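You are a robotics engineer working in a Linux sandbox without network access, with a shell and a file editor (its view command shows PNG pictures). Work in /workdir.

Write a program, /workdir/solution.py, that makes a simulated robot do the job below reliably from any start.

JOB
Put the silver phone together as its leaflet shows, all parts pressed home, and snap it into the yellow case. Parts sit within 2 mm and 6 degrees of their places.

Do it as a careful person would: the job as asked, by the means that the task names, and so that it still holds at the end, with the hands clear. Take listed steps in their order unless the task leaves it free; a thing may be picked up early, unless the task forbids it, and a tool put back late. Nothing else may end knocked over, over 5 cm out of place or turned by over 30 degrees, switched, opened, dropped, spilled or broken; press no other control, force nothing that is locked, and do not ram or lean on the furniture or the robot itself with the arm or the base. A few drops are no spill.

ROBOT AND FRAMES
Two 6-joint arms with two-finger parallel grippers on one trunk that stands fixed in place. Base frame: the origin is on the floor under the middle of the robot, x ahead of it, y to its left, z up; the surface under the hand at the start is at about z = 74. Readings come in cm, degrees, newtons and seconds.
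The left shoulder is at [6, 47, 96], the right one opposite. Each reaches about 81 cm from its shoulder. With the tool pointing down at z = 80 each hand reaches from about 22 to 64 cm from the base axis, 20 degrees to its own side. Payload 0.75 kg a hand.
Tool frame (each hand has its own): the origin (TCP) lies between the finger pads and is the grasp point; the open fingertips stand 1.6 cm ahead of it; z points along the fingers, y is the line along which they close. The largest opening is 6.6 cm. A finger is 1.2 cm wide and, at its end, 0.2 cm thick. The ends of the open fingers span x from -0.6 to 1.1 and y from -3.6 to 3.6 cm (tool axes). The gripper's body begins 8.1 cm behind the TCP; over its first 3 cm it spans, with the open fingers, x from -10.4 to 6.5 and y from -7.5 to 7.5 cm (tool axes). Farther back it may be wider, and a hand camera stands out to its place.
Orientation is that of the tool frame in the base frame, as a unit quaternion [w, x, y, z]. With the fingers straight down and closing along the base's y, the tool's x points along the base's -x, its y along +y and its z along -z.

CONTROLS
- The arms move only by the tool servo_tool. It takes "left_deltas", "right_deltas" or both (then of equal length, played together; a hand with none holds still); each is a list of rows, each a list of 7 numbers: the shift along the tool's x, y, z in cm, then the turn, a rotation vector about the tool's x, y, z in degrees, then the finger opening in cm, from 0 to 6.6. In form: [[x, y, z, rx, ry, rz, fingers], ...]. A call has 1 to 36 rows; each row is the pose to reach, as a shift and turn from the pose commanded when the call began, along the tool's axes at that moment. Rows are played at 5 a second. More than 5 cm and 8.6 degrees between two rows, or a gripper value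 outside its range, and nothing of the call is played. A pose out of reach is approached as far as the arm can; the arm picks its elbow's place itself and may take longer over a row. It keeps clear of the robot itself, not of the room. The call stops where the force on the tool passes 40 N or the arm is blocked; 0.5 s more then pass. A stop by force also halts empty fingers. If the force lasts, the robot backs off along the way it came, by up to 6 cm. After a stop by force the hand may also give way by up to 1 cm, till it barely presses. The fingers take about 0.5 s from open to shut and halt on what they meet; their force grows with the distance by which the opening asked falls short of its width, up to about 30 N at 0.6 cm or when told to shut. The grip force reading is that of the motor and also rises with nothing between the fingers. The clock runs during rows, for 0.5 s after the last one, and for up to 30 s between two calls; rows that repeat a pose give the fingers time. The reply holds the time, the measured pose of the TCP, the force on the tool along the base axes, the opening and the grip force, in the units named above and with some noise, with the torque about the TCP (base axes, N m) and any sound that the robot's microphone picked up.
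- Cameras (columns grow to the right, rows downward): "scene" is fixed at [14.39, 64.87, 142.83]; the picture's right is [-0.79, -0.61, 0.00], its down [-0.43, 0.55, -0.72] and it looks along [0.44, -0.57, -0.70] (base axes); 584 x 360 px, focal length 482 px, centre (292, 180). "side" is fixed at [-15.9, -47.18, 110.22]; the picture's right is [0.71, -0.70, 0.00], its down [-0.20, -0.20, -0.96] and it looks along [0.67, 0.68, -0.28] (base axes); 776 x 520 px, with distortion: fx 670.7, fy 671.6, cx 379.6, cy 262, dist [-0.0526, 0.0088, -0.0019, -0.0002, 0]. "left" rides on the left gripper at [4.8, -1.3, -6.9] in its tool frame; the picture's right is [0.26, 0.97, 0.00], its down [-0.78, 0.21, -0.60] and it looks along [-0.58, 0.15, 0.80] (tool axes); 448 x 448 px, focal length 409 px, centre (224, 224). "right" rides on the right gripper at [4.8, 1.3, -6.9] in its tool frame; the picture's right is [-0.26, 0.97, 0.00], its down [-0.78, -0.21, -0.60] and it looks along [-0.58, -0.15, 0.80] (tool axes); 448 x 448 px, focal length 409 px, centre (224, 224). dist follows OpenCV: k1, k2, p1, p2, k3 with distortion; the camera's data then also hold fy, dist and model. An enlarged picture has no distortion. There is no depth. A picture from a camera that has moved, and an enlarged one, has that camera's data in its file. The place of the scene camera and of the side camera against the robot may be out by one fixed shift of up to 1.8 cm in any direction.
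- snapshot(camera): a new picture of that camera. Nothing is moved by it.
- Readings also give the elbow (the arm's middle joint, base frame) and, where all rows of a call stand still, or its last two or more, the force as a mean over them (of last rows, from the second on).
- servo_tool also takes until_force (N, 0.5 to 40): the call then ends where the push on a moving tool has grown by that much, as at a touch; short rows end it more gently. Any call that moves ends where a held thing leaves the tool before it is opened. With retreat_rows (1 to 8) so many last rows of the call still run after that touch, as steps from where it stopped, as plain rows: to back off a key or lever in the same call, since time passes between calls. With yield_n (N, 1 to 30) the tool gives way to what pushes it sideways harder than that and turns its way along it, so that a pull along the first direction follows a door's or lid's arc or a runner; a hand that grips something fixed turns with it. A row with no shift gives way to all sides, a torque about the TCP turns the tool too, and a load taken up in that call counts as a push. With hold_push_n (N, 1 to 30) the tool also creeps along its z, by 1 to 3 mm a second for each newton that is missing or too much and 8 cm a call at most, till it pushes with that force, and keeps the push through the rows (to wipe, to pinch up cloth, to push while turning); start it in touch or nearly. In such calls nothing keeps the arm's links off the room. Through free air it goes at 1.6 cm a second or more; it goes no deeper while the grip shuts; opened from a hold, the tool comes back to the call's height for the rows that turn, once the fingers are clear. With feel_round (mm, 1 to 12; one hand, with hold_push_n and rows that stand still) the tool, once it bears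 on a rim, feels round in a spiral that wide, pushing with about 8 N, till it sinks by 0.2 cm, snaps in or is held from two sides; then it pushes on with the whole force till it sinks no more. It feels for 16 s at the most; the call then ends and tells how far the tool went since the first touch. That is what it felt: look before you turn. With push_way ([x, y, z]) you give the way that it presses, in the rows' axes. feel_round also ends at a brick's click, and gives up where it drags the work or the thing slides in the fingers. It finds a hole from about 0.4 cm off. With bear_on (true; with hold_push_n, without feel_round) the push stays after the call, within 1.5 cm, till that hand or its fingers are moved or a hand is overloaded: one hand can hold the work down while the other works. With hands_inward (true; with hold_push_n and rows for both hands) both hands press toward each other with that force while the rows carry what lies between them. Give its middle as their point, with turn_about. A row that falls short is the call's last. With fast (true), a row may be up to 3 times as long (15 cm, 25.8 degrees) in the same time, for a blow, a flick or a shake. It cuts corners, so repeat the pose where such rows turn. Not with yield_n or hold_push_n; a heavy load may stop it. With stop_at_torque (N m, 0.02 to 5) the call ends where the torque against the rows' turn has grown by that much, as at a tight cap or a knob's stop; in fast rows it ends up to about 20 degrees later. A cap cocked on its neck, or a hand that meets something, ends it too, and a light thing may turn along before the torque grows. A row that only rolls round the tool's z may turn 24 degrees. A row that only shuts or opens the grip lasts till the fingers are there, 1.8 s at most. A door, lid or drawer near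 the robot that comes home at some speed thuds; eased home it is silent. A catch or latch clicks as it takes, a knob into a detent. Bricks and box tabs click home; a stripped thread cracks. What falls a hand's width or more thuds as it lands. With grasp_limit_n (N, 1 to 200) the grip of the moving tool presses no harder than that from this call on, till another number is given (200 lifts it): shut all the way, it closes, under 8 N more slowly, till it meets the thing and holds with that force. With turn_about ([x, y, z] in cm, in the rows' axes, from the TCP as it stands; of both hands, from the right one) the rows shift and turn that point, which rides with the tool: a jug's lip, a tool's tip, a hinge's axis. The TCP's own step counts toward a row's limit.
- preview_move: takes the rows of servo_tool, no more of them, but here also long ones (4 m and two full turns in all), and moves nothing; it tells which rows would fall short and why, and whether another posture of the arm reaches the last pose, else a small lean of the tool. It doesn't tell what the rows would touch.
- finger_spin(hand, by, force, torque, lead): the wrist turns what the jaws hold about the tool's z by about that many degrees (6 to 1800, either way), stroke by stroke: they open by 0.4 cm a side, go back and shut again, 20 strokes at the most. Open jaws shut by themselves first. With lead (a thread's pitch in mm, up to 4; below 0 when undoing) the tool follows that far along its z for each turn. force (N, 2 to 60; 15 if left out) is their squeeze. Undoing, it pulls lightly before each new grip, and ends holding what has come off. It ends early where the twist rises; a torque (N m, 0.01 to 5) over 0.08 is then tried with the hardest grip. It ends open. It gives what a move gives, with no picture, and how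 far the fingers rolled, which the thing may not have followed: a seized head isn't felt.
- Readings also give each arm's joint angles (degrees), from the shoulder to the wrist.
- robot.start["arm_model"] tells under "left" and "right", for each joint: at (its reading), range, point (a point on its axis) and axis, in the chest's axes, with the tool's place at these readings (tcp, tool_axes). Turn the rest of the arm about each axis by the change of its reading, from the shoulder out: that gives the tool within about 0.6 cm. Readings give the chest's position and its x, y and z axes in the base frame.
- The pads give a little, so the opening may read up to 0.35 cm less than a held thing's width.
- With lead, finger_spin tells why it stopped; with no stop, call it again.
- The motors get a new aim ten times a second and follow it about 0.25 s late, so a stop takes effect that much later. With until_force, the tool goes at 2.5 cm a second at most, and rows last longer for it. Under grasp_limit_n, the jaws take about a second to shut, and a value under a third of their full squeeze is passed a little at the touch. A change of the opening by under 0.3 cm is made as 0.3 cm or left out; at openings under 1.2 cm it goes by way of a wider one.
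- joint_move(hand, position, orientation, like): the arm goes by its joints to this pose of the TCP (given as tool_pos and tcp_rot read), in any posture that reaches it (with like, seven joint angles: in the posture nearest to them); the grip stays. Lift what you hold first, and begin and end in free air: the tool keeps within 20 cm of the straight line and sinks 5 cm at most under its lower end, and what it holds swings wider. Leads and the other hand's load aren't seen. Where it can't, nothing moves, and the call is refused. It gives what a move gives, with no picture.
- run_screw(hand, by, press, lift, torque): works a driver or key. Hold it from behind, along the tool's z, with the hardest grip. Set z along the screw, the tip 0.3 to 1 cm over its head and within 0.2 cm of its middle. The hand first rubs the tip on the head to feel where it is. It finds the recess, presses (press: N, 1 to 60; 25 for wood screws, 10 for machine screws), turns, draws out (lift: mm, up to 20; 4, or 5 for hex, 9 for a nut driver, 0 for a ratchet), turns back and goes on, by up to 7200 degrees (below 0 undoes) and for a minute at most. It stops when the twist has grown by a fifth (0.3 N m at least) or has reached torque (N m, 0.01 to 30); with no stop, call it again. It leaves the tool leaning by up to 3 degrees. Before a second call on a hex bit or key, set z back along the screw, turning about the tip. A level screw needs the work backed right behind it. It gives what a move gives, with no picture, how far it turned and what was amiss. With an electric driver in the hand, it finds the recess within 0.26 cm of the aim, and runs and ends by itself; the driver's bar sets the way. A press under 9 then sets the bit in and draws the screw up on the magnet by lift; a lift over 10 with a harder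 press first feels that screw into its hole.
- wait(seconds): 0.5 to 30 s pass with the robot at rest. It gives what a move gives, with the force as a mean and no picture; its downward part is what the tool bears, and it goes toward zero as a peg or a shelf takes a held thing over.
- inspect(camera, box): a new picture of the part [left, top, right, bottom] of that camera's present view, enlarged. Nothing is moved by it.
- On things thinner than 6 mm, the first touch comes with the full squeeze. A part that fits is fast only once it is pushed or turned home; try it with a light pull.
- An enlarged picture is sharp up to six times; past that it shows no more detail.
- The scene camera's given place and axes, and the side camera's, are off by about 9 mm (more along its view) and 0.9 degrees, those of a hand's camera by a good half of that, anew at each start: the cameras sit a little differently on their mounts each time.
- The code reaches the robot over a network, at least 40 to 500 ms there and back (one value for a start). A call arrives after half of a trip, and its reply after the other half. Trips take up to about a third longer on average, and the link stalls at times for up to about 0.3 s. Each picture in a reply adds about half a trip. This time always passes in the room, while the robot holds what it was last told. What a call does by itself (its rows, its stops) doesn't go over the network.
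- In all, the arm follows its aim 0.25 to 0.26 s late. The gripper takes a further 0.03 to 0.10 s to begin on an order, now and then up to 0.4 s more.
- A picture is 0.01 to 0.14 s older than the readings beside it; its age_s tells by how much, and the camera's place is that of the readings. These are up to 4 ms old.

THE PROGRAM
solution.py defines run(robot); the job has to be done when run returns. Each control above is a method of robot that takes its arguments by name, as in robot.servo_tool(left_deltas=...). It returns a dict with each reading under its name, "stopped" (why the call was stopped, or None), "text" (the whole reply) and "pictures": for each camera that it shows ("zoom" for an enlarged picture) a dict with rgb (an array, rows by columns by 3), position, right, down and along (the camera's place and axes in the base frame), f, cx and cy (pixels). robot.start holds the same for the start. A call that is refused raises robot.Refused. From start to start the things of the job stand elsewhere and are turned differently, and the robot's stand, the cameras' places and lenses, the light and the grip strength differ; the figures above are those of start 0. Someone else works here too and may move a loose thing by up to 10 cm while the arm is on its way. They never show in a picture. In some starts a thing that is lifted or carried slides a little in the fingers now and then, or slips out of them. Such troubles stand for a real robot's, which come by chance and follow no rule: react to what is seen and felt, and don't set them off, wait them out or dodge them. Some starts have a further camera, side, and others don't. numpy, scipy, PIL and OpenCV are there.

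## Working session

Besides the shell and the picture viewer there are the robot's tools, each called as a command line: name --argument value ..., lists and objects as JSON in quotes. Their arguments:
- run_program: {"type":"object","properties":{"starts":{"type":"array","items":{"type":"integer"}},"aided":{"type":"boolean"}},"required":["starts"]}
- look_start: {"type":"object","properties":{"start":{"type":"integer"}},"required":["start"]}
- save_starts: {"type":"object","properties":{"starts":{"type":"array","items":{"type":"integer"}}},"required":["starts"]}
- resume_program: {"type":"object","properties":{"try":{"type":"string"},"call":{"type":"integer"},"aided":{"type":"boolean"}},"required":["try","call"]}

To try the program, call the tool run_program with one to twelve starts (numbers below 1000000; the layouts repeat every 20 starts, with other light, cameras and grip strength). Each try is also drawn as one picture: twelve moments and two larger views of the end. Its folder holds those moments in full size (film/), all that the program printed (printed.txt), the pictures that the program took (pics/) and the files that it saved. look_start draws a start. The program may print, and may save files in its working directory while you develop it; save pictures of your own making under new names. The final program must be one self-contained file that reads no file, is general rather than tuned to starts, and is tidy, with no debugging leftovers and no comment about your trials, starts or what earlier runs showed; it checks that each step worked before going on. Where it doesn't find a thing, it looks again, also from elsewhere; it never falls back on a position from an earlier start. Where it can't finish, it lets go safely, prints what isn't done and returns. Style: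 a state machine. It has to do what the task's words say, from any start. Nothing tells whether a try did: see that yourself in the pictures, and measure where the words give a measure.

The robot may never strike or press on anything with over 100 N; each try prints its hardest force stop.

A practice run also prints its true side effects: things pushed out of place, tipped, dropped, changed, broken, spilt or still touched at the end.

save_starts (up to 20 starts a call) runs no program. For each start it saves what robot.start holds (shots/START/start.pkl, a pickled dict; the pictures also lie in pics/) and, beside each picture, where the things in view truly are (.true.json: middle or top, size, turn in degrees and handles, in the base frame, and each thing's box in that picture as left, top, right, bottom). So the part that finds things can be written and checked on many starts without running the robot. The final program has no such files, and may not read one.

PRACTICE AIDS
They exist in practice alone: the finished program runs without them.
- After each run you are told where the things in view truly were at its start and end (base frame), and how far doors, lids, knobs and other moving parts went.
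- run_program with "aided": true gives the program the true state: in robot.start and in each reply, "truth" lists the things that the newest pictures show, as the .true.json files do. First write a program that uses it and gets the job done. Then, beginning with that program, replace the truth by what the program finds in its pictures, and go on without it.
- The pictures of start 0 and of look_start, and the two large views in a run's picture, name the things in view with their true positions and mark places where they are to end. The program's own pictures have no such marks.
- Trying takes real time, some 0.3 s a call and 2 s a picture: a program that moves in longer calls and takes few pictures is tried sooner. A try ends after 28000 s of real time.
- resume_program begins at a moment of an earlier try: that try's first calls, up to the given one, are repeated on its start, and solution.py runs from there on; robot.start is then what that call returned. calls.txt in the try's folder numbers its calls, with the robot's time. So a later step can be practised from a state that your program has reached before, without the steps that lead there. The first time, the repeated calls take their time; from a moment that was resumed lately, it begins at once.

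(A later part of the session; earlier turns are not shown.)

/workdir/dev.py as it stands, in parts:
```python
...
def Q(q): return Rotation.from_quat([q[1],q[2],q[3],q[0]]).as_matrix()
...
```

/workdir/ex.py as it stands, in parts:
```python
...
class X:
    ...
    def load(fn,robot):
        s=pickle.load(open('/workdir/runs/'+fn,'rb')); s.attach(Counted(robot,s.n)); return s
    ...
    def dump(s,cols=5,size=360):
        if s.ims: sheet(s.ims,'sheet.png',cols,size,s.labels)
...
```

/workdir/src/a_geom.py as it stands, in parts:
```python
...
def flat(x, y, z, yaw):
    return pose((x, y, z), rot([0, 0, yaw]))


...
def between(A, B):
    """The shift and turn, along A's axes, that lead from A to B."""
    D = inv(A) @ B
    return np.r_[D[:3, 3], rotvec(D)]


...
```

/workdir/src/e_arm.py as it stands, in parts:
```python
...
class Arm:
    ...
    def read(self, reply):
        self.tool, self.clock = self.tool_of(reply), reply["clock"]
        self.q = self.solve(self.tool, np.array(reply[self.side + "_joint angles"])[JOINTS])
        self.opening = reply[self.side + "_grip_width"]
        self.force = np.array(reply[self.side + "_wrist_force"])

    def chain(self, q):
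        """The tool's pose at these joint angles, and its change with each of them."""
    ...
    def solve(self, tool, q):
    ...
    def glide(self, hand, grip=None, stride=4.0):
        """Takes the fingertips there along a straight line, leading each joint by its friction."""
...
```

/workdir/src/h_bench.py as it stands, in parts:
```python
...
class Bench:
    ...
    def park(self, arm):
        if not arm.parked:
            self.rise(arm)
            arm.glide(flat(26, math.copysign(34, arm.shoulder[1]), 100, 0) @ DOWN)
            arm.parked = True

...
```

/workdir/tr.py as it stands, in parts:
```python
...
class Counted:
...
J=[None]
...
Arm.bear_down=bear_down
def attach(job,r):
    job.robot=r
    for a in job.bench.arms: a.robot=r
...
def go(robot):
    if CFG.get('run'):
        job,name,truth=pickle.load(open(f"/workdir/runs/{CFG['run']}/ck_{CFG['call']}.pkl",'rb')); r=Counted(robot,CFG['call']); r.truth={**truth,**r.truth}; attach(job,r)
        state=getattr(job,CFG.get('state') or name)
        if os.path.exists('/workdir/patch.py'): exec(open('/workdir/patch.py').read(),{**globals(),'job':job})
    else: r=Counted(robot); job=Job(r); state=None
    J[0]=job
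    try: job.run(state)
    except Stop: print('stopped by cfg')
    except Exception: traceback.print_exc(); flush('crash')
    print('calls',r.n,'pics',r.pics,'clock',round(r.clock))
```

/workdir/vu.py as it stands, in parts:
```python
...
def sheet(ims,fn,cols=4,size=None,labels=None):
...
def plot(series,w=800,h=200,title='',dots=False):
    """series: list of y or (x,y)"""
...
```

```bash
cd /workdir && cat runs/023_start5/log.txt | cut -c1-200 | sed -n '14,200p'
```

```text
[80] t=87 CHOOSE logic
  plan logic left turn 90 at [0.   0.   0.06] lean -12 cost 1.39 site (37.55,5.45,74.00) yaw -76.9 tilt 0.0 cpu 1.0
[80] t=87 GRASP logic
  [83] see logic s0.82 v1.00 (53.33,13.34,75.33) yaw -96.9 tilt 0.3 moved [-0.07 -0.03  0.03  0.24 -0.13 -0.04] true [53.1, 13.4] z[75.3, 75.6] yaw -97.0 tilt 0
  [85] see logic s0.80 v1.00 (53.33,13.34,75.34) yaw -96.9 tilt 0.2 moved [-0.02 -0.    0.04  0.16 -0.08 -0.04] true [53.1, 13.4] z[75.3, 75.6] yaw -97.0 tilt 0
  [86] creep 1 calls [-0.01  0.07  0.13 -0.21] -> [-0.2   0.21  0.08 -0.17] True
  [94] creep 7 calls [-0.41  0.32 -0.67  0.49] -> [ 0.07  0.04 -0.02 -0.21] True
  [95] see logic s0.88 v0.93 (53.34,13.36,75.32) yaw -96.9 tilt 0.2 moved [-0.03  0.    0.01  0.11 -0.11 -0.02] true [53.1, 13.4] z[75.3, 75.6] yaw -97.0 tilt 0
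  TROUBLE the fingers missed the logic board
[97] t=111 BACK_OFF logic
[99] t=113 CHOOSE logic
  [104] see logic s0.98 v1.00 (53.17,12.93,75.34) yaw -97.5 tilt 0.3 moved [ 0.33 -0.47 -0.25 -0.84  0.13 -0.47] true [53.0, 13.1] z[75.3, 75.6] yaw -97.0 tilt 0
  plan logic left turn 0 at [0.   0.   0.06] lean -12 cost 1.59 site (37.55,5.45,74.00) yaw -77.5 tilt 0.0 cpu 2.3
[104] t=117 GRASP logic
  [106] see logic s0.97 v1.00 (53.22,12.98,75.31) yaw -97.5 tilt 0.1 moved [-0.05  0.04  0.   -0.04 -0.05  0.  ] true [53.0, 13.1] z[75.3, 75.6] yaw -97.0 tilt 0
  [108] see logic s0.93 v1.00 (53.22,13.00,75.33) yaw -97.4 tilt 0.1 moved [-0.03  0.    0.03 -0.12  0.03  0.03] true [53.0, 13.1] z[75.3, 75.6] yaw -97.0 tilt 0
  [109] creep 1 calls [ 0.    0.06 -0.14 -0.32] -> [-0.06  0.1  -0.35 -0.49] True
  [141] creep 31 calls [ 0.06 -0.02  0.08 -0.23] -> [-1.68  1.07 -2.57  0.04] False
  [142] see logic s0.98 v1.00 (53.19,12.99,75.33) yaw -97.4 tilt 0.0 moved [ 0.   -0.02  0.02  0.02 -0.03 -0.03] true [53.0, 13.1] z[75.3, 75.6] yaw -97.0 tilt 0
  [173] creep 31 calls [-1.71  1.06 -2.57  0.05] -> [-1.19  0.87 -2.03  0.42] False
  [174] see logic s0.98 v1.00 (53.22,13.01,75.34) yaw -97.5 tilt 0.1 moved [-0.02  0.02  0.03 -0.11 -0.05 -0.07] true [53.0, 13.1] z[75.3, 75.6] yaw -97.0 tilt 0
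  [205] creep 31 calls [-1.16  0.88 -2.01  0.45] -> [-0.55  0.36 -0.52  0.76] False
  [206] see logic s0.93 v1.00 (53.22,13.01,75.32) yaw -97.4 tilt 0.1 moved [-0.01  0.    0.01 -0.08  0.05  0.01] true [53.0, 13.1] z[75.3, 75.6] yaw -97.0 tilt 0
  TROUBLE the fingers can't get beside the logic board
[206] t=238 BACK_OFF logic
[207] t=239 CHOOSE logic
  plan logic left turn -90 at [0.   0.   0.06] lean 12 cost 1.43 site (37.55,5.45,74.00) yaw -77.4 tilt 0.0 cpu 0.7
[207] t=239 GRASP logic
  [210] see logic s0.96 v1.00 (53.23,12.94,75.32) yaw -97.4 tilt 0.1 moved [ 0.06  0.01  0.01 -0.03 -0.02  0.  ] true [53.0, 13.1] z[75.3, 75.6] yaw -97.0 tilt 0
  [212] see logic s0.98 v1.00 (53.23,12.98,75.33) yaw -97.3 tilt 0.1 moved [-0.02  0.    0.02 -0.06  0.    0.07] true [53.0, 13.1] z[75.3, 75.6] yaw -97.0 tilt 0
  [224] creep 12 calls [-0.32  0.25 -1.11 -0.37] -> [-0.06 -0.03 -0.57 -0.91] True
  [256] creep 31 calls [ 0.12 -0.12  0.08 -0.77] -> [-0.03  0.06 -0.01 -2.51] False
  [257] see logic s0.92 v1.00 (53.25,12.98,75.31) yaw -97.3 tilt 0.1 moved [-0.01  0.02  0.    0.01  0.08  0.02] true [53.0, 13.1] z[75.3, 75.6] yaw -97.0 tilt 0
  [262] held s0.90 v0.83 moved [-0.01 -0.15  0.04  0.48  0.6  -2.03] opening 2.13 (52.77,13.33,77.45) yaw -97.0 tilt 0.8 true [52.5, 13.4] z[77.4, 77.8] yaw -97.0 tilt 1
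[262] t=303 LOWER logic
  [264] held s0.87 v0.83 moved [-0.    0.    0.01 -0.01  0.13 -0.03] opening 2.13 (37.84,5.57,78.25) yaw -77.5 tilt 0.8 true [37.6, 5.7] z[78.2, 78.6] yaw -78.0 tilt 1
  [267] creep 1 calls [ 0.08 -0.06  0.03  0.01] -> [ 0.01  0.14 -0.13 -0.09] True
  [272] see logic s0.93 v1.00 (37.50,5.31,73.99) yaw -77.5 tilt 0.2 moved [ 0.13 -0.08 -0.01 -0.17  0.13 -0.13] true [37.3, 5.4] z[74.0, 74.3] yaw -78.0 tilt 0
[272] t=314 CHOOSE logic
  plan logic right turn 0 at [0.   0.   0.06] lean 12 cost 3.83 seat cpu 0.0
[272] t=314 GRASP logic
  [276] see logic s0.85 v1.00 (37.61,5.45,74.05) yaw -77.6 tilt 0.1 moved [-0.11  0.13  0.06 -0.03 -0.06 -0.04] true [37.3, 5.4] z[74.0, 74.3] yaw -78.0 tilt 0
  [278] see logic s0.90 v1.00 (37.60,5.47,74.03) yaw -77.5 tilt 0.1 moved [-0.03  0.    0.03  0.06  0.08  0.02] true [37.3, 5.4] z[74.0, 74.3] yaw -78.0 tilt 0
  [279] creep 1 calls [-0.    0.05 -0.08 -0.4 ] -> [-0.12 -0.16 -0.35 -0.29] True
  [288] creep 8 calls [-0.06 -0.1  -0.29  0.12] -> [-0.03 -0.06 -0.03  0.08] True
  [289] see logic s0.87 v1.00 (37.62,5.45,74.04) yaw -77.5 tilt 0.1 moved [0.02 0.01 0.03 0.03 0.1  0.  ] true [37.3, 5.4] z[74.0, 74.3] yaw -78.0 tilt 0
  [294] held s0.85 v0.86 moved [ 0.04 -0.   -0.01  0.49  0.22 -0.13] opening 4.93 (36.95,4.78,76.14) yaw -77.6 tilt 1.7 true [36.6, 4.7] z[76.1, 76.6] yaw -78.0 tilt 2
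[294] t=345 LOWER logic
  [297] see frame s0.98 v0.74 (43.86,-5.12,74.00) yaw -109.7 tilt 0.1 moved [-0.02  0.03 -0.01 -0.11 -0.06 -0.04] true [43.5, -5.2] z[74.0, 74.6] yaw -110.0 tilt 0
  [298] held s0.93 v0.86 moved [ 0.    0.   -0.02  0.02  0.93  0.09] opening 4.93 (44.64,-2.13,77.84) yaw -109.1 tilt 1.1 true [44.3, -2.2] z[77.9, 78.2] yaw -110.0 tilt 0
  [331] creep 31 calls [ 0.24  0.28  0.09 -0.37] -> [ 0.05  0.21  0.22 -1.04] False
  [332] held s0.88 v0.86 moved [0.   0.   0.   0.65 0.3  0.18] opening 4.93 (44.80,-2.60,74.55) yaw -110.5 tilt 0.4 true [44.4, -2.7] z[74.5, 74.9] yaw -111.0 tilt 2
  [332] see frame s0.95 v0.58 (43.89,-5.11,73.99) yaw -109.9 tilt 0.1 moved [-0.02  0.02 -0.01 -0.12 -0.06 -0.13] true [43.5, -5.2] z[74.0, 74.6] yaw -110.0 tilt 0
  [363] creep 31 calls [ 0.08  0.22  0.21 -0.59] -> [ 0.32  0.37  0.35 -0.09] False
  [364] held s0.82 v0.86 moved [ 0.03 -0.01 -0.02  0.47  0.92  0.57] opening 4.93 (44.54,-2.77,74.40) yaw -109.4 tilt 0.8 true [44.1, -2.8] z[74.4, 74.8] yaw -110.0 tilt 3
  [364] see frame s0.96 v0.62 (43.77,-5.09,73.99) yaw -109.1 tilt 0.1 moved [ 0.02 -0.11 -0.02 -0.08 -0.02  0.73] true [43.4, -5.1] z[74.0, 74.6] yaw -109.0 tilt 0
  [381] creep 17 calls [ 0.18  0.42  0.37 -0.16] -> [ 0.03  0.02 -0.03  0.28] True
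  [382] held s0.90 v0.86 moved [-0.01 -0.    0.01 -0.39  0.64  0.01] opening 4.93 (44.69,-2.36,74.80) yaw -109.0 tilt 1.0 true [44.3, -2.4] z[74.8, 75.1] yaw -109.0 tilt 1
  [382] see frame s0.96 v0.59 (43.71,-5.06,74.01) yaw -108.7 tilt 0.0 moved [ 0.   -0.1   0.01 -0.04 -0.02  0.48] true [43.3, -5.1] z[74.0, 74.6] yaw -109.0 tilt 0
  [413] creep 31 calls [-0.06  0.04 -0.02 -0.19] -> [0.2  0.31 0.47 0.03] False
  [414] held s0.88 v0.86 moved [ 0.01  0.   -0.01  0.3   0.29  0.  ] opening 4.93 (44.43,-2.64,74.32) yaw -108.7 tilt 0.6 true [44.0, -2.7] z[74.3, 74.7] yaw -109.0 tilt 1
  [414] see frame s0.96 v0.62 (43.69,-5.05,74.01) yaw -108.5 tilt 0.1 moved [-0.   -0.04  0.   -0.05 -0.06  0.22] true [43.3, -5.1] z[74.0, 74.6] yaw -109.0 tilt 0
  [426] creep 12 calls [ 0.18  0.33  0.47 -0.1 ] -> [0.08 0.08 0.07 0.09] True
  [427] held s0.90 v0.86 moved [-0.01 -0.   -0.   -0.12  0.1   0.05] opening 4.93 (44.53,-2.38,74.72) yaw -108.5 tilt 0.8 true [44.1, -2.4] z[74.7, 75.1] yaw -109.0 tilt 1
  [427] see frame s0.96 v0.60 (43.58,-5.02,74.01) yaw -107.9 tilt 0.0 moved [ 0.01 -0.12  0.   -0.01  0.01  0.68] true [43.2, -5.1] z[74.0, 74.6] yaw -108.0 tilt 0
  TROUBLE the logic board won't come to rest over its seat
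[427] t=498 BACK_OFF logic
[428] t=499 LOWER logic
  [431] held s0.78 v0.87 moved [ 0.   -0.    0.01 -0.25 -1.2  -0.2 ] opening 4.93 (37.83,5.33,78.42) yaw -78.1 tilt 1.1 true [37.5, 5.3] z[78.3, 78.7] yaw -78.0 tilt 1
  [437] creep 4 calls [ 0.1  -0.1  -0.23  0.24] -> [ 0.19 -0.12  0.05  0.63] True
  [442] see logic s0.87 v1.00 (37.31,5.55,74.04) yaw -77.7 tilt 0.4 moved [-0.17 -0.28 -0.    0.25  0.17 -0.16] true [37.0, 5.5] z[74.0, 74.3] yaw -78.0 tilt 0
[442] t=514 CHOOSE logic
  plan frame right turn 0 at [0.  0.  0.2] lean 0 cost 0.36 site (37.55,-1.75,74.00) yaw -7.9 tilt 0.0 cpu 0.9
[442] t=514 GRASP logic
  [444] see frame s0.98 v0.65 (43.59,-5.01,73.99) yaw -107.9 tilt 0.0 moved [-0.01 -0.03 -0.01 -0.03 -0.01  0.03] true [43.2, -5.1] z[74.0, 74.6] yaw -108.0 tilt 0
  [446] see frame s0.97 v0.68 (43.61,-5.00,74.01) yaw -107.9 tilt 0.0 moved [-0.02  0.    0.   -0.04  0.01  0.02] true [43.2, -5.1] z[74.0, 74.6] yaw -108.0 tilt 0
  [456] creep 10 calls [-0.25 -0.03 -0.72 -0.1 ] -> [-0.15 -0.06 -0.42  0.06] True
  [460] creep 3 calls [-0.17 -0.08 -0.21  0.04] -> [-0.09  0.08 -0.    0.04] True
  [461] see frame s0.96 v0.68 (43.60,-5.02,73.99) yaw -107.9 tilt 0.0 moved [ 0.01  0.   -0.02 -0.02 -0.02 -0.01] true [43.2, -5.1] z[74.0, 74.6] yaw -108.0 tilt 0
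  [466] held s0.98 v0.65 moved [-0.09  0.    0.04  0.21  0.73  0.  ] opening 5.81 (43.22,-5.66,76.59) yaw -107.8 tilt 2.2 true [42.8, -5.8] z[76.3, 77.5] yaw -108.0 tilt 2
[466] t=540 LOWER logic
  [469] held s0.98 v0.65 moved [ 0.   -0.    0.   -0.    0.   -0.01] opening 5.81 (37.58,-1.77,77.99) yaw -8.2 tilt 0.3 true [37.2, -1.8] z[77.9, 78.7] yaw -8.0 tilt 0
  [472] creep 1 calls [0.04 0.17 0.02 0.49] -> [0.03 0.26 0.01 0.83] True
  [477] see frame s0.99 v0.64 (37.47,-2.21,74.02) yaw -7.1 tilt 0.0 moved [-0.01 -0.47  0.02  0.01  0.02  0.78] true [37.1, -2.3] z[74.0, 74.6] yaw -7.0 tilt 0
[477] t=552 CHOOSE logic
  plan logic left turn 90 at [0. 0. 0.] lean 0 cost 0.66 seat cpu 0.0
[477] t=552 GRASP logic
  [480] see logic s0.91 v1.00 (37.26,5.48,74.02) yaw -77.7 tilt 0.0 moved [ 0.05 -0.06  0.02  0.03  0.02  0.09] true [37.0, 5.5] z[74.0, 74.3] yaw -78.0 tilt 0
  [482] see logic s0.93 v1.00 (37.27,5.51,74.00) yaw -77.6 tilt 0.1 moved [-0.01  0.01 -0.    0.01  0.07  0.04] true [37.0, 5.5] z[74.0, 74.3] yaw -78.0 tilt 0
  [483] creep 1 calls [-0.07  0.25 -0.22 -0.06] -> [-0.1   0.22 -0.18 -0.06] True
  [498] creep 14 calls [-0.18  0.2  -0.29 -0.02] -> [0.   0.03 0.03 0.33] True
  [499] see logic s0.91 v1.00 (37.29,5.53,73.99) yaw -77.7 tilt 0.0 moved [-0.02  0.02 -0.02 -0.02  0.03 -0.01] true [37.0, 5.5] z[74.0, 74.3] yaw -78.0 tilt 0
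  [502] stopped: stopped in row 2 (left hand): the held thing left the tool; the commanded pose is now the measured one
  TROUBLE stopped in row 2 (left hand): the held thing left the tool; the commanded pose is now the measured one
```

View /workdir/runs/023_start12/s0093_lower_logic.jpg

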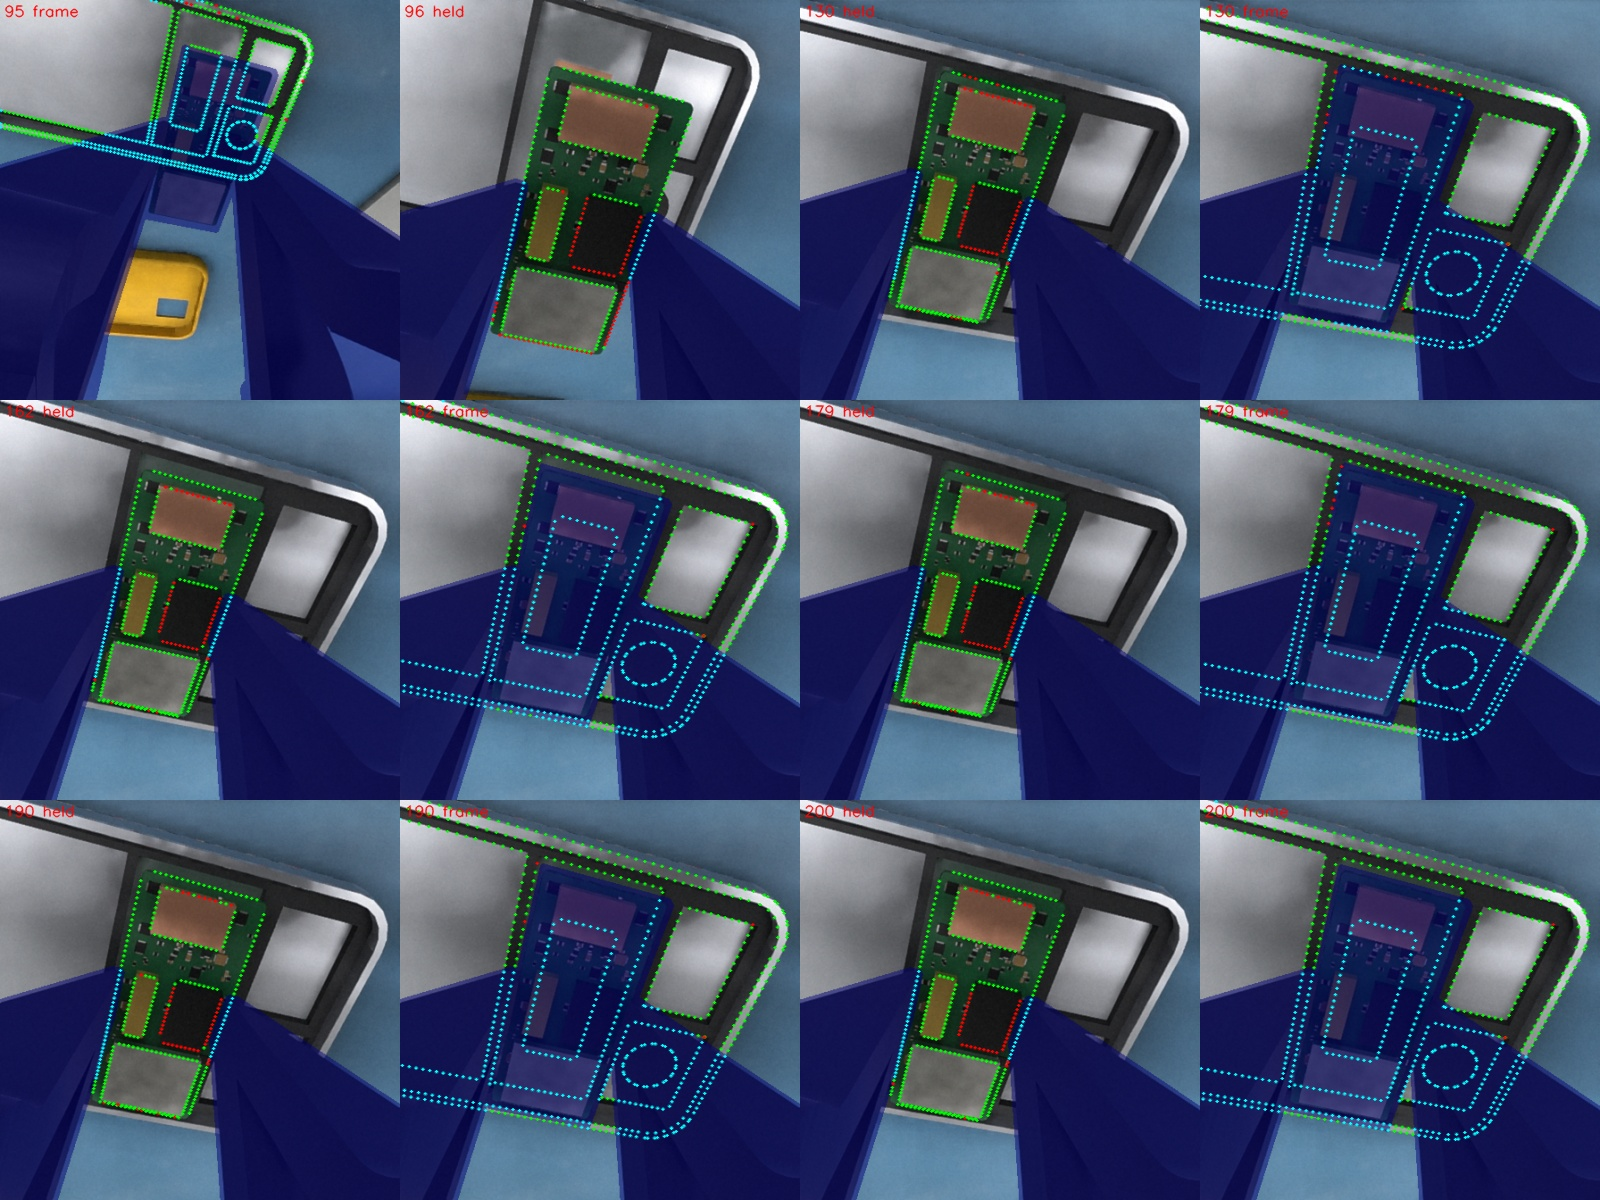

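```bash
cd /workdir && sed -n '108,114p' runs/023_start5/calls.txt | cut -c1-400; ls old runs | head -80; grep -n "def creep" -A28 old/ex.py
```

```text
108 123.5 s inspect
109 124.5 s servo_tool
110 125.7 s servo_tool
111 126.9 s servo_tool
112 128.1 s servo_tool
113 129.3 s servo_tool
114 130.5 s servo_tool
old:
ba.py
cen.py
ex.py
pm.py
pv.pkl
pv2.pkl
src2
t1.py
t10.py
t11.py
t12.py
t13.py
t14.py
t15.py
t16.py
t17.py
t18.py
t19.py
t2.py
t3.py
t4.py
t5.py
t6.py
t7.py
t8.py
t9.py
views12.pkl
x0.py
x1.py

runs:
002_start1
003_start0
004_start0
005_start5
006_start5
007_start12
008_start9
009_start9
010_start14
010_start9
011_start12
012_start12
013_start12
013_start14
014_start12
015_start12
016_start12
017_start12
018_start12
019_start12
020_start12
021_start12
022_start0
022_start1
022_start10
022_start11
022_start13
022_start16
022_start2
022_start4
022_start7
022_start8
023_start12
023_start5
120:def creep(s,a,H,tol=(.015,.03),tries=40,log=None,rows=2,ki=.08,kp=.55):
121-    goal=a.angles_for(H); good=0
122-    for k in range(tries):
123-        q0=a.q; t0=a.reply['clock']; e=goal-q0; slide=np.abs(e)>JUMP
124-        e[3:]*=slide[3:]; miss=H[:3,3]-a.hand_at(q0+np.r_[0,0,0,e[3:]])[:3,3]; J=a.chain(q0+a.errors[:6])[1]
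125-        e[:3]=np.linalg.solve(J[:3,:3]+np.radians(np.cross(J[3:,:3].T,1.6*H[:3,2])).T,miss); slide=np.abs(e)>JUMP
126-        if log is not None: log.append((t0,a.hand[:3,3]-H[:3,3],e.copy(),a.sag.copy(),goal-q0))
127-        good=(good+1)*(norm(miss[:2])<tol[0] and abs(miss[2])<tol[1] and not slide.any())
128-        if good>=2: break
129-        load=np.where(slide,e+np.sign(e)*KIN,np.clip(kp*TAU*e,-HOLD,HOLD))
130-        a.play([a.chain(q0+a.sag+load)[0]]*rows); dt=a.reply['clock']-t0; d=a.q-q0
131-        slipped=np.abs(d)>np.array([.08,.15,.15,.2,.2,.2])
132-        a.sag=a.sag+np.where(slipped,.6*(load-d-np.sign(d)*KIN),np.where(slide,.3*np.sign(e)*KIN+.03*np.sign(e),np.clip(ki*TAU*e*min(dt,2),-.15*HOLD,.15*HOLD)))
133-    return k
134-X.glide=glide; X.creep=creep
135:def creep(s,a,H,tol=(.03,.04),tries=30,log=None,rows=3,say=True):
136-    wrist=(a.q+a.sag)[3:]; hold=np.array([.1,.5,.2]); tau=TAU[:3]
137-    for k in range(tries):
138-        q0=a.q; t0=a.reply['clock']; miss=H[:3,3]-a.hand[:3,3]; J=a.chain(q0+a.errors[:6])[1]
139-        e=np.linalg.solve(J[:3,:3]+np.radians(np.cross(J[3:,:3].T,1.6*H[:3,2])).T,miss)
140-        if log is not None: log.append((t0,-miss,e.copy(),a.sag.copy(),q0,a.solve(a.aim,q0)))
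141-        if norm(miss[:2])<tol[0] and abs(miss[2])<tol[1]: break
142-        load=np.clip((1+tau/3)*e,-hold,hold)
143-        a.play([a.chain(np.r_[q0[:3]+a.sag[:3]+load,wrist])[0]]*rows); dt=a.reply['clock']-t0; d=(a.q-q0)[:3]
144-        a.sag[:3]+=.25*np.clip(load-d*(tau/dt+.5),-hold,hold)
145-    a.play([a.chain(np.r_[(a.q+a.sag)[:3],wrist])[0]])
146-    if say: print('  creep',k,a.hand[:3,3]-H[:3,3],between(H,a.hand)[3:])
147-    return k
148-X.creep=creep
149-def close(s,a,p,k,shape=None,learn=True,show=True,half=.6):
150-    t=s.TH[k]; shape=shape or t.shape; G=s.M.predict(a,p.q,t)[0]; sp=np.maximum(2*s.M.spread(a,p.q,t),[.3,.3,.15,.2,.2,1]); c=[]
151-    for z in (-.2,0,.2): c+=search(p,shape,G@pose((0,0,z)),half,[-1.5,0,1.5],.05,1)
152-    F=max((fit([p],shape,G,sp,(.12,.08,.05,.03,.02),None,T) for T in [G]+[T for _,T in c]),key=lambda F:F.score)
153-    print(f'  close {k} score {F.score:.2f} seen {F.seen:.2f} off',between(G,F.T))
154-    if show: s.show(draw(p,shape,F.T,F.found,False,448),f'{s.robot.n} {k}')
155-    if learn and F.score>.6: s.M.loosen(t,[.1,.1,0,0,0,.3]); s.M.learn(a,p.q,t,F)
156-    return a.hand_at(p.q)@a.mount@F.T
157-X.close=close
158-def pick(s,a,k,turn,depth,force=10):
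159-    t=s.TH[k]; w=t.size[1 if turn%180==0 else 0]; G=flat(0,0,depth,turn)@DOWN; T=t.T; up=lambda z:pose((0,0,z))@T@G
160-    s.glide(a,up(6),min(6.6,w+1.6)); s.glide(a,up(1.5)); a.play([a.aim])
161-    T=s.close(a,s.picture(a,carry(t.T,t.corners(.5))),k,show=False)
162-    s.glide(a,up(.15)); s.creep(a,up(0),(.12,.04)); T=s.close(a,s.picture(a,carry(t.T,t.corners(.5))),k)
163-    print('  before grip',between(up(0),a.hand))
```

```bash
cd /workdir && python3 - <<'E'
p='tr.py'; s=open(p).read()
s=s.replace("def attach(job,r):","""_play=Arm.play; REC=[]
def play(self,aims,grip=None,**o):
    q0,t0,A=self.q,self.clock,self.solve(self.aim,self.q); aims=list(aims); Q=[]
    for T in aims: Q.append(self.solve(T,Q[-1] if Q else A))
    try: return _play(self,aims,grip,**o)
    finally:
        l=self.robot.last
        REC.append(dict(n=self.robot.n,side=self.side,t0=t0,t=self.clock,q0=q0,q=self.q,aim0=A,aims=np.array(Q),sag=self.sag.copy(),raw=np.array(l[self.side+'_joint angles'])[JOINTS],force=self.force,torque=np.array(l[self.side+'_torque']),load=self.load and self.load.key,who=sys._getframe(1).f_code.co_name,J=self.chain(self.q)[1],tool=self.tool))
Arm.play=play
def attach(job,r):""")
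s=s.replace("    print('calls',r.n","    pickle.dump(REC,open('rec.pkl','wb'))\n    print('calls',r.n")
open(p,'w').write(s)
E
cat > x1.py <<'E'
from tr import *
import tr
def go(robot):
    r=Counted(robot); job=Job(r); J[0]=job; b=job.bench; rng=np.random.default_rng(1)
    a=b.arms[0]; b.park(b.arms[1])
    for dist in (38,50,57):
        H=flat(6+dist*math.cos(-.6),47+dist*math.sin(-.6),79,-30)@DOWN
        a.glide(H); q=a.q+a.sag
        # slow triangle on all joints, then holds
        amp=np.array([.6,2.0,1.2,1.2,1.2,1.2])
        for ph in list(np.linspace(0,1,8)[1:])+[1]*2+list(np.linspace(1,-1,15)[1:])+[-1]*2+list(np.linspace(-1,0,8)[1:])+[0]*3:
            a.play([a.chain(q+amp*ph*np.array([1,1,-1,1,1,1]))[0]])
        # repeatability of a run-up
        for k in range(6):
            w=np.array([1.5,-3,2.5,2.5,2.5,2.5])*(1 if k<3 else -1)
            a.play([a.chain(q+w*f)[0] for f in (.5,1,1)]); a.play([a.chain(q+w*f)[0] for f in (.75,.5,.25,0)]); a.play([a.aim]*3)
    pickle.dump(REC,open('rec.pkl','wb')); print(r.n,r.clock)
E
cat > solution.py <<'E'
import sys; sys.path.insert(0,'/workdir')
import x1
def run(robot): x1.go(robot)
E
```

```text
(no output)
```

run_program --starts '[5,12,9]' --aided true

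```text
start 5: the program ran to its end; ended at 164 s after 163 calls; force stops 0; side effects: none; picture: runs/024_start5/film.png
truly, at the start (base frame, cm): yellow phone case middle [56.6, -5.9, 74.4], turned -89.0 degrees; earpiece speaker middle [46.4, 24.8, 75.5], turned -7.0 degrees; square loudspeaker middle [48.2, -24.3, 75.5], turned -120.0 degrees; vibration motor middle [46.5, -29.5, 75.5], turned -28.0 degrees; silver phone frame middle [43.5, -5.2, 74.3], turned -110.0 degrees; green logic board middle [53.1, 13.4, 75.4], turned -97.0 degrees; steel shield lid middle [55.2, 18.7, 75.4], turned -83.0 degrees; camera module middle [55.4, 23.7, 75.5], turned -106.0 degrees; blue charging board middle [50.0, -19.1, 75.5], turned -100.0 degrees; slim red battery middle [36.1, 11.1, 74.2], turned -158.0 degrees; black touch screen middle [56.3, -26.9, 75.4], turned -111.0 degrees; square parts board middle [53.0, -25.8, 74.6], turned -108.0 degrees; square parts board middle [49.9, 18.9, 74.6], turned -97.0 degrees
truly, at the end (base frame, cm): yellow phone case middle [56.6, -5.9, 74.4], turned -89.0 degrees; earpiece speaker middle [46.4, 24.8, 75.5], turned -7.0 degrees; square loudspeaker middle [48.2, -24.3, 75.5], turned -120.0 degrees; vibration motor middle [46.5, -29.5, 75.5], turned -28.0 degrees; silver phone frame middle [43.5, -5.2, 74.3], turned -110.0 degrees; green logic board middle [53.1, 13.4, 75.4], turned -97.0 degrees; steel shield lid middle [55.2, 18.7, 75.4], turned -83.0 degrees; camera module middle [55.4, 23.7, 75.5], turned -106.0 degrees; blue charging board middle [50.0, -19.1, 75.5], turned -100.0 degrees; slim red battery middle [36.1, 11.1, 74.2], turned -158.0 degrees; black touch screen middle [56.3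, -26.9, 75.4], turned -111.0 degrees; square parts board middle [49.9, 18.9, 74.6], turned -97.0 degrees; green plug middle [52.2, 42.1, 74.5], turned -90.0 degrees; green lead middle [40.9, 45.5, 74.2]; green plug middle [52.2, 48.9, 74.5], turned -90.0 degrees; smartphone leaflet middle [78.3, -10.4, 87.3], turned -96.0 degrees
163 164.3

start 12: the program ran to its end; ended at 198 s after 163 calls; force stops 0; side effects: none; picture: runs/024_start12/film.png
truly, at the start (base frame, cm): yellow phone case middle [44.7, 6.7, 74.4], turned -85.0 degrees; earpiece speaker middle [31.2, 35.9, 75.5], turned -21.0 degrees; square loudspeaker middle [32.3, -12.4, 75.5], turned -120.0 degrees; vibration motor middle [30.6, -17.6, 75.5], turned -28.0 degrees; silver phone frame middle [32.8, 7.4, 74.3], turned -91.0 degrees; green logic board middle [34.9, 23.3, 75.4], turned -111.0 degrees; steel shield lid middle [38.2, 27.9, 75.4], turned -97.0 degrees; camera module middle [39.6, 32.7, 75.5], turned -120.0 degrees; blue charging board middle [34.0, -7.1, 75.5], turned -100.0 degrees; slim red battery middle [24.4, 14.8, 74.2], turned -143.0 degrees; black touch screen middle [40.4, -15.0, 75.4], turned -111.0 degrees; square parts board middle [33.1, 29.3, 74.6], turned -111.0 degrees; square parts board middle [37.1, -13.9, 74.6], turned -108.0 degrees; smartphone leaflet middle [67.4, 17.1, 87.3], turned -74.0 degrees; green plug middle [42.2, 57.1, 74.5], turned -90.0 degrees; long parts board middle [49.3, -48.8, 74.6], turned -90.0 degrees
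truly, at the end (base frame, cm): yellow phone case middle [44.7, 6.7, 74.4], turned -85.0 degrees; earpiece speaker middle [31.2, 35.9, 75.5], turned -21.0 degrees; square loudspeaker middle [32.3, -12.4, 75.5], turned -120.0 degrees; vibration motor middle [30.6, -17.6, 75.5], turned -28.0 degrees; silver phone frame middle [32.8, 7.4, 74.3], turned -91.0 degrees; green logic board middle [34.9, 23.3, 75.4], turned -111.0 degrees; steel shield lid middle [38.2, 27.9, 75.4], turned -97.0 degrees; camera module middle [39.6, 32.7, 75.5], turned -120.0 degrees; blue charging board middle [34.0, -7.1, 75.5], turned -100.0 degrees; slim red battery middle [24.4, 14.8, 74.2], turned -143.0 degrees; black touch screen middle [40.4, -15.0, 75.4], turned -111.0 degrees; smartphone leaflet middle [67.4, 17.1, 87.3], turned -74.0 degrees; square parts board middle [33.1, 29.3, 74.6], turned -111.0 degrees; blue silicone pad middle [37.0, -48.8, 75.4], turned -88.0 degrees; square parts board middle [37.1, -13.9, 74.6], turned -108.0 degrees; open red phone middle [45.2, -48.8, 75.6], turned -93.0 degrees
163 197.9

start 9: the program ran to its end; ended at 169 s after 163 calls; force stops 0; side effects: none; picture: runs/024_start9/film.png
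truly, at the start (base frame, cm): yellow phone case middle [48.3, -5.9, 74.4], turned -89.0 degrees; earpiece speaker middle [39.8, 19.7, 75.5], turned -5.0 degrees; square loudspeaker middle [40.3, -29.3, 75.5], turned -77.0 degrees; vibration motor middle [42.6, -34.3, 75.5], turned 15.0 degrees; silver phone frame middle [29.4, -6.4, 74.3], turned -80.0 degrees; green logic board middle [46.8, 8.5, 75.4], turned -95.0 degrees; steel shield lid middle [48.7, 13.9, 75.4], turned -81.0 degrees; camera module middle [48.8, 18.9, 75.5], turned -104.0 degrees; blue charging board middle [38.0, -24.3, 75.5], turned -57.0 degrees; slim red battery middle [55.4, 30.1, 74.2], turned 77.0 degrees; black touch screen middle [48.0, -25.7, 75.4], turned -68.0 degrees; square parts board middle [44.8, -27.2, 74.6], turned -65.0 degrees; square parts board middle [43.5, 13.8, 74.6], turned -95.0 degrees
truly, at the end (base frame, cm): yellow phone case middle [48.3, -5.9, 74.4], turned -89.0 degrees; earpiece speaker middle [39.8, 19.7, 75.5], turned -5.0 degrees; square loudspeaker middle [40.3, -29.3, 75.5], turned -77.0 degrees; vibration motor middle [42.6, -34.3, 75.5], turned 15.0 degrees; silver phone frame middle [29.4, -6.4, 74.3], turned -80.0 degrees; green logic board middle [46.8, 8.5, 75.4], turned -95.0 degrees; steel shield lid middle [48.7, 13.9, 75.4], turned -81.0 degrees; camera module middle [48.8, 18.9, 75.5], turned -104.0 degrees; blue charging board middle [38.0, -24.3, 75.5], turned -57.0 degrees; slim red battery middle [55.4, 30.1, 74.2], turned 77.0 degrees; black touch screen middle [48.0, -25.7, 75.4], turned -68.0 degrees; square parts board middle [43.5, 13.8, 74.6], turned -95.0 degrees; smartphone leaflet middle [68.5, -8.0, 87.3], turned -89.0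 degrees; green plug middle [42.2, 42.1, 74.5], turned -90.0 degrees; square parts board middle [44.8, -27.2, 74.6], turned -65.0 degrees; green plug middle [42.2, 48.9, 74.5], turned -90.0 degrees
163 168.8
```

```bash
cd /workdir && cat > t5.py <<'E'
import pickle,numpy as np,vu
np.set_printoptions(precision=2,suppress=True,linewidth=220)
ims=[]
for st in (5,12,9):
    R=[r for r in pickle.load(open(f'runs/024_start{st}/rec.pkl','rb')) if r['side']=='left']
    for p in range(3):
        S=R[p*54:(p+1)*54]; A=np.array([r['aims'][-1] for r in S]); Q=np.array([r['q'] for r in S]); t=np.array([r['t'] for r in S])
        print(st,p,'q',Q[0],'raw',S[0]['raw'],'dt',np.median(np.diff(t[:30])))
        lag=A-Q
        print('   run-up lag',*[lag[37+3*k] for k in range(6)],sep='\n      ') if st==5 or p==2 else None
        if st!=9:
            for j in range(6): ims.append(vu.plot([A[:36,j]-Q[0,j],Q[:36,j]-Q[0,j]],270,170,f'{st} p{p} j{j}'))
vu.sheet(ims,'v/a.png',6)
E
python3 t5.py
```

```text
5 0 q [ 34.48  22.16 111.69   0.83  46.15   4.11] raw [ 34.5  22.2 111.6   0.8  46.2   4.1] dt 0.8000000000000007
   run-up lag
      [-0.24  0.87 -0.51 -0.8  -0.28  0.11]
      [-0.13  0.9  -0.7  -0.75 -0.01  0.3 ]
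      [-0.04  0.75 -0.34 -1.05 -0.14  0.49]
      [ 0.18 -1.29  0.57 -0.62  0.14  0.63]
      [ 0.18 -0.97  0.21 -0.57  0.29  0.85]
      [ 0.23 -1.15  0.46 -0.72  0.26  0.76]
5 1 q [34.14 40.06 79.78  0.02 60.24  4.  ] raw [34.1 40.2 79.6  0.  60.4  4. ] dt 0.7999999999999972
   run-up lag
      [-0.04  0.56 -0.26 -0.82 -0.58  0.45]
      [-0.16  0.49 -0.18 -0.9  -0.45  0.12]
      [ 0.03  0.42  0.01 -0.9  -0.56  0.2 ]
      [ 0.04 -1.75  0.54 -0.28  0.16  0.26]
      [ 0.12 -1.87  0.57 -0.28  0.25  0.34]
      [ 0.24 -1.75  0.32 -0.49  0.21  0.56]
5 2 q [34.12 56.88 46.53 -0.46 77.08  4.42] raw [34.1 57.  46.2 -0.4 77.4  4.3] dt 0.7999999999999972
   run-up lag
      [-0.13 -0.01  0.53 -0.78 -0.85 -0.32]
      [-0.11  0.5  -0.32 -0.63 -0.08 -0.22]
      [ 0.03  0.51 -0.41 -0.85 -0.28  0.1 ]
      [ 0.11 -2.04  0.25 -0.42  0.38  0.4 ]
      [ 0.15 -2.49  0.85 -0.46 -0.25  0.59]
      [ 0.11 -2.15  0.58 -0.46  0.04  0.19]
12 0 q [ 34.18  22.4  111.27   0.55  46.55   4.13] raw [ 34.2  22.4 111.2   0.4  46.6   4.2] dt 1.0
12 1 q [34.22 40.71 78.67  0.46 61.21  3.85] raw [34.3 40.7 78.7  0.3 61.2  4. ] dt 1.0
12 2 q [34.24 56.17 48.02  0.33 75.83  4.01] raw [34.3 56.1 48.1  0.2 75.7  4.2] dt 1.0
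   run-up lag
      [-0.27  0.16  0.06 -0.29 -0.57 -0.2 ]
      [-0.1   0.54 -0.55 -0.4   0.07 -0.  ]
      [-0.24  0.43 -0.55 -0.11 -0.41 -0.35]
      [ 0.19 -2.16  0.29 -0.08  0.35  0.44]
      [ 0.28 -2.59  1.03 -0.09 -0.31  0.42]
      [ 0.19 -2.14  0.11 -0.16  0.66  0.36]
9 0 q [ 34.76  22.   111.95   0.64  45.97   4.09] raw [ 34.8  22.  111.9   0.6  46.    4.1] dt 0.8000000000000007
9 1 q [33.97 40.65 78.67  1.32 61.21  3.62] raw [34.  40.6 78.7  1.3 61.1  3.7] dt 0.8000000000000043
9 2 q [33.86 56.52 47.26  0.85 76.5   4.17] raw [33.8 56.4 47.4  0.9 76.3  4. ] dt 0.8999999999999773
   run-up lag
      [-0.12  0.47 -0.32 -0.97 -0.37  0.01]
      [-0.23  0.63 -0.62 -0.74  0.05 -0.05]
      [-0.21  0.48 -0.4  -0.82 -0.23 -0.01]
      [ 0.2  -2.22  0.58 -0.61 -0.04  0.36]
      [ 0.28 -2.09  0.35 -0.76  0.34  0.59]
      [ 0.18 -2.07  0.41 -0.49  0.3   0.54]
```

View /workdir/v/a.png

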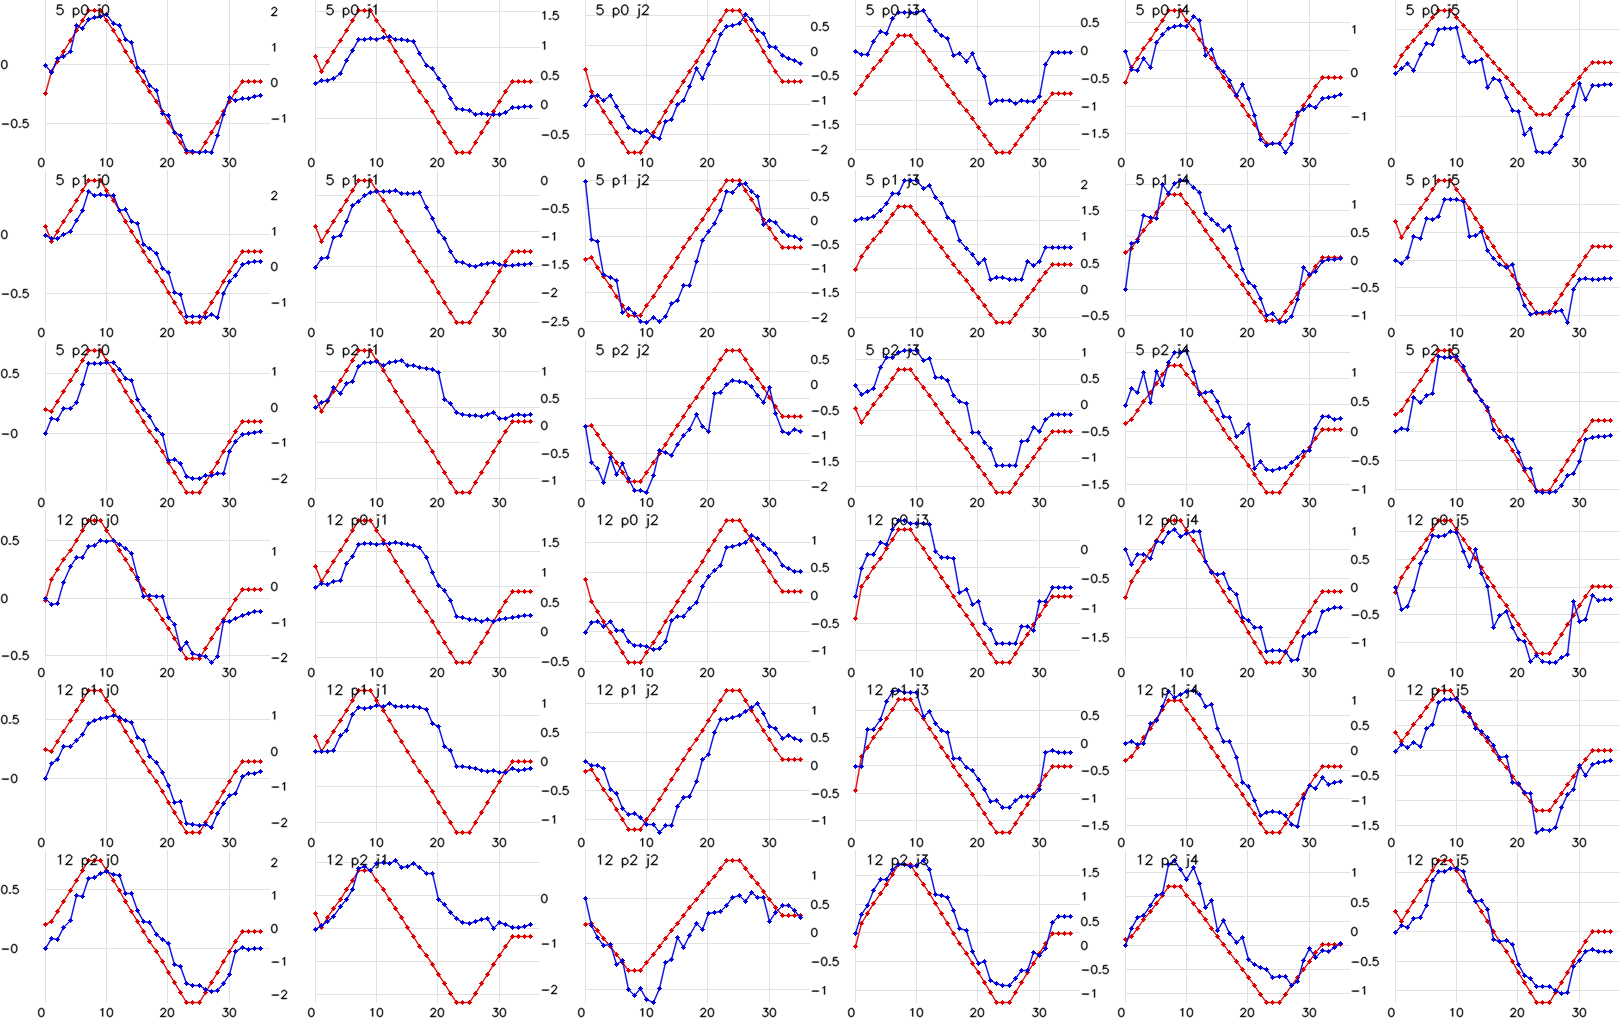

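```bash
cd /workdir && cat > x1.py <<'E'
from tr import *
import tr
def go(robot):
    r=Counted(robot); job=Job(r); J[0]=job; b=job.bench
    a=b.arms[0]; b.park(b.arms[1])
    H=flat(6+52*math.cos(-.6),47+52*math.sin(-.6),79,-30)@DOWN
    a.glide(H); A=a.aim; out=[]
    def rec(name,f,n=10):
        Q=[];P=[]
        for k in range(n):
            f(1-2*(k%2)); Q.append(a.q); P.append(between(A,a.tool))
        out.append((name,np.array(Q),np.array(P))); print(f'{name:12s} dq sd',np.diff(Q,axis=0).std(0),'pose sd',np.diff(P,axis=0).std(0))
    def raw(rows):
        rep=r.servo_tool(left_deltas=[list(map(float,x))+[6.6] for x in rows]); a.read(rep); a.text=rep['text']
    Z=np.zeros(6); X=np.eye(6)
    rec('zero',lambda s:raw([Z]))
    for d in (1e-4,.002,.008,.02,.05,.12): rec(f'x {d}',lambda s:raw([X[0]*d*s]))
    for d in (.005,.05,.3): rec(f'rz {d}',lambda s:raw([X[5]*d*s]))
    rec('x.05,zero',lambda s:raw([X[0]*.05*s,Z]))
    rec('x.05*5',lambda s:raw([X[0]*.05*s]*5))
    rec('zero*5',lambda s:raw([Z]*5))
    print(a.text)
    def jm(s):
        q=Rotation.from_matrix(A[:3,:3]).as_quat(); rep=r.joint_move(hand='left',position=(A[:3,3]+[0,0,.02*s]).tolist(),orientation=[q[3],*q[:3]]); a.read(rep); a.text=rep['text']
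    t=r.clock
    rec('joint_move',jm); print(r.clock-t,a.text[:300])
    pickle.dump(out,open('out.pkl','wb'))
E
```

```text
(no output)
```

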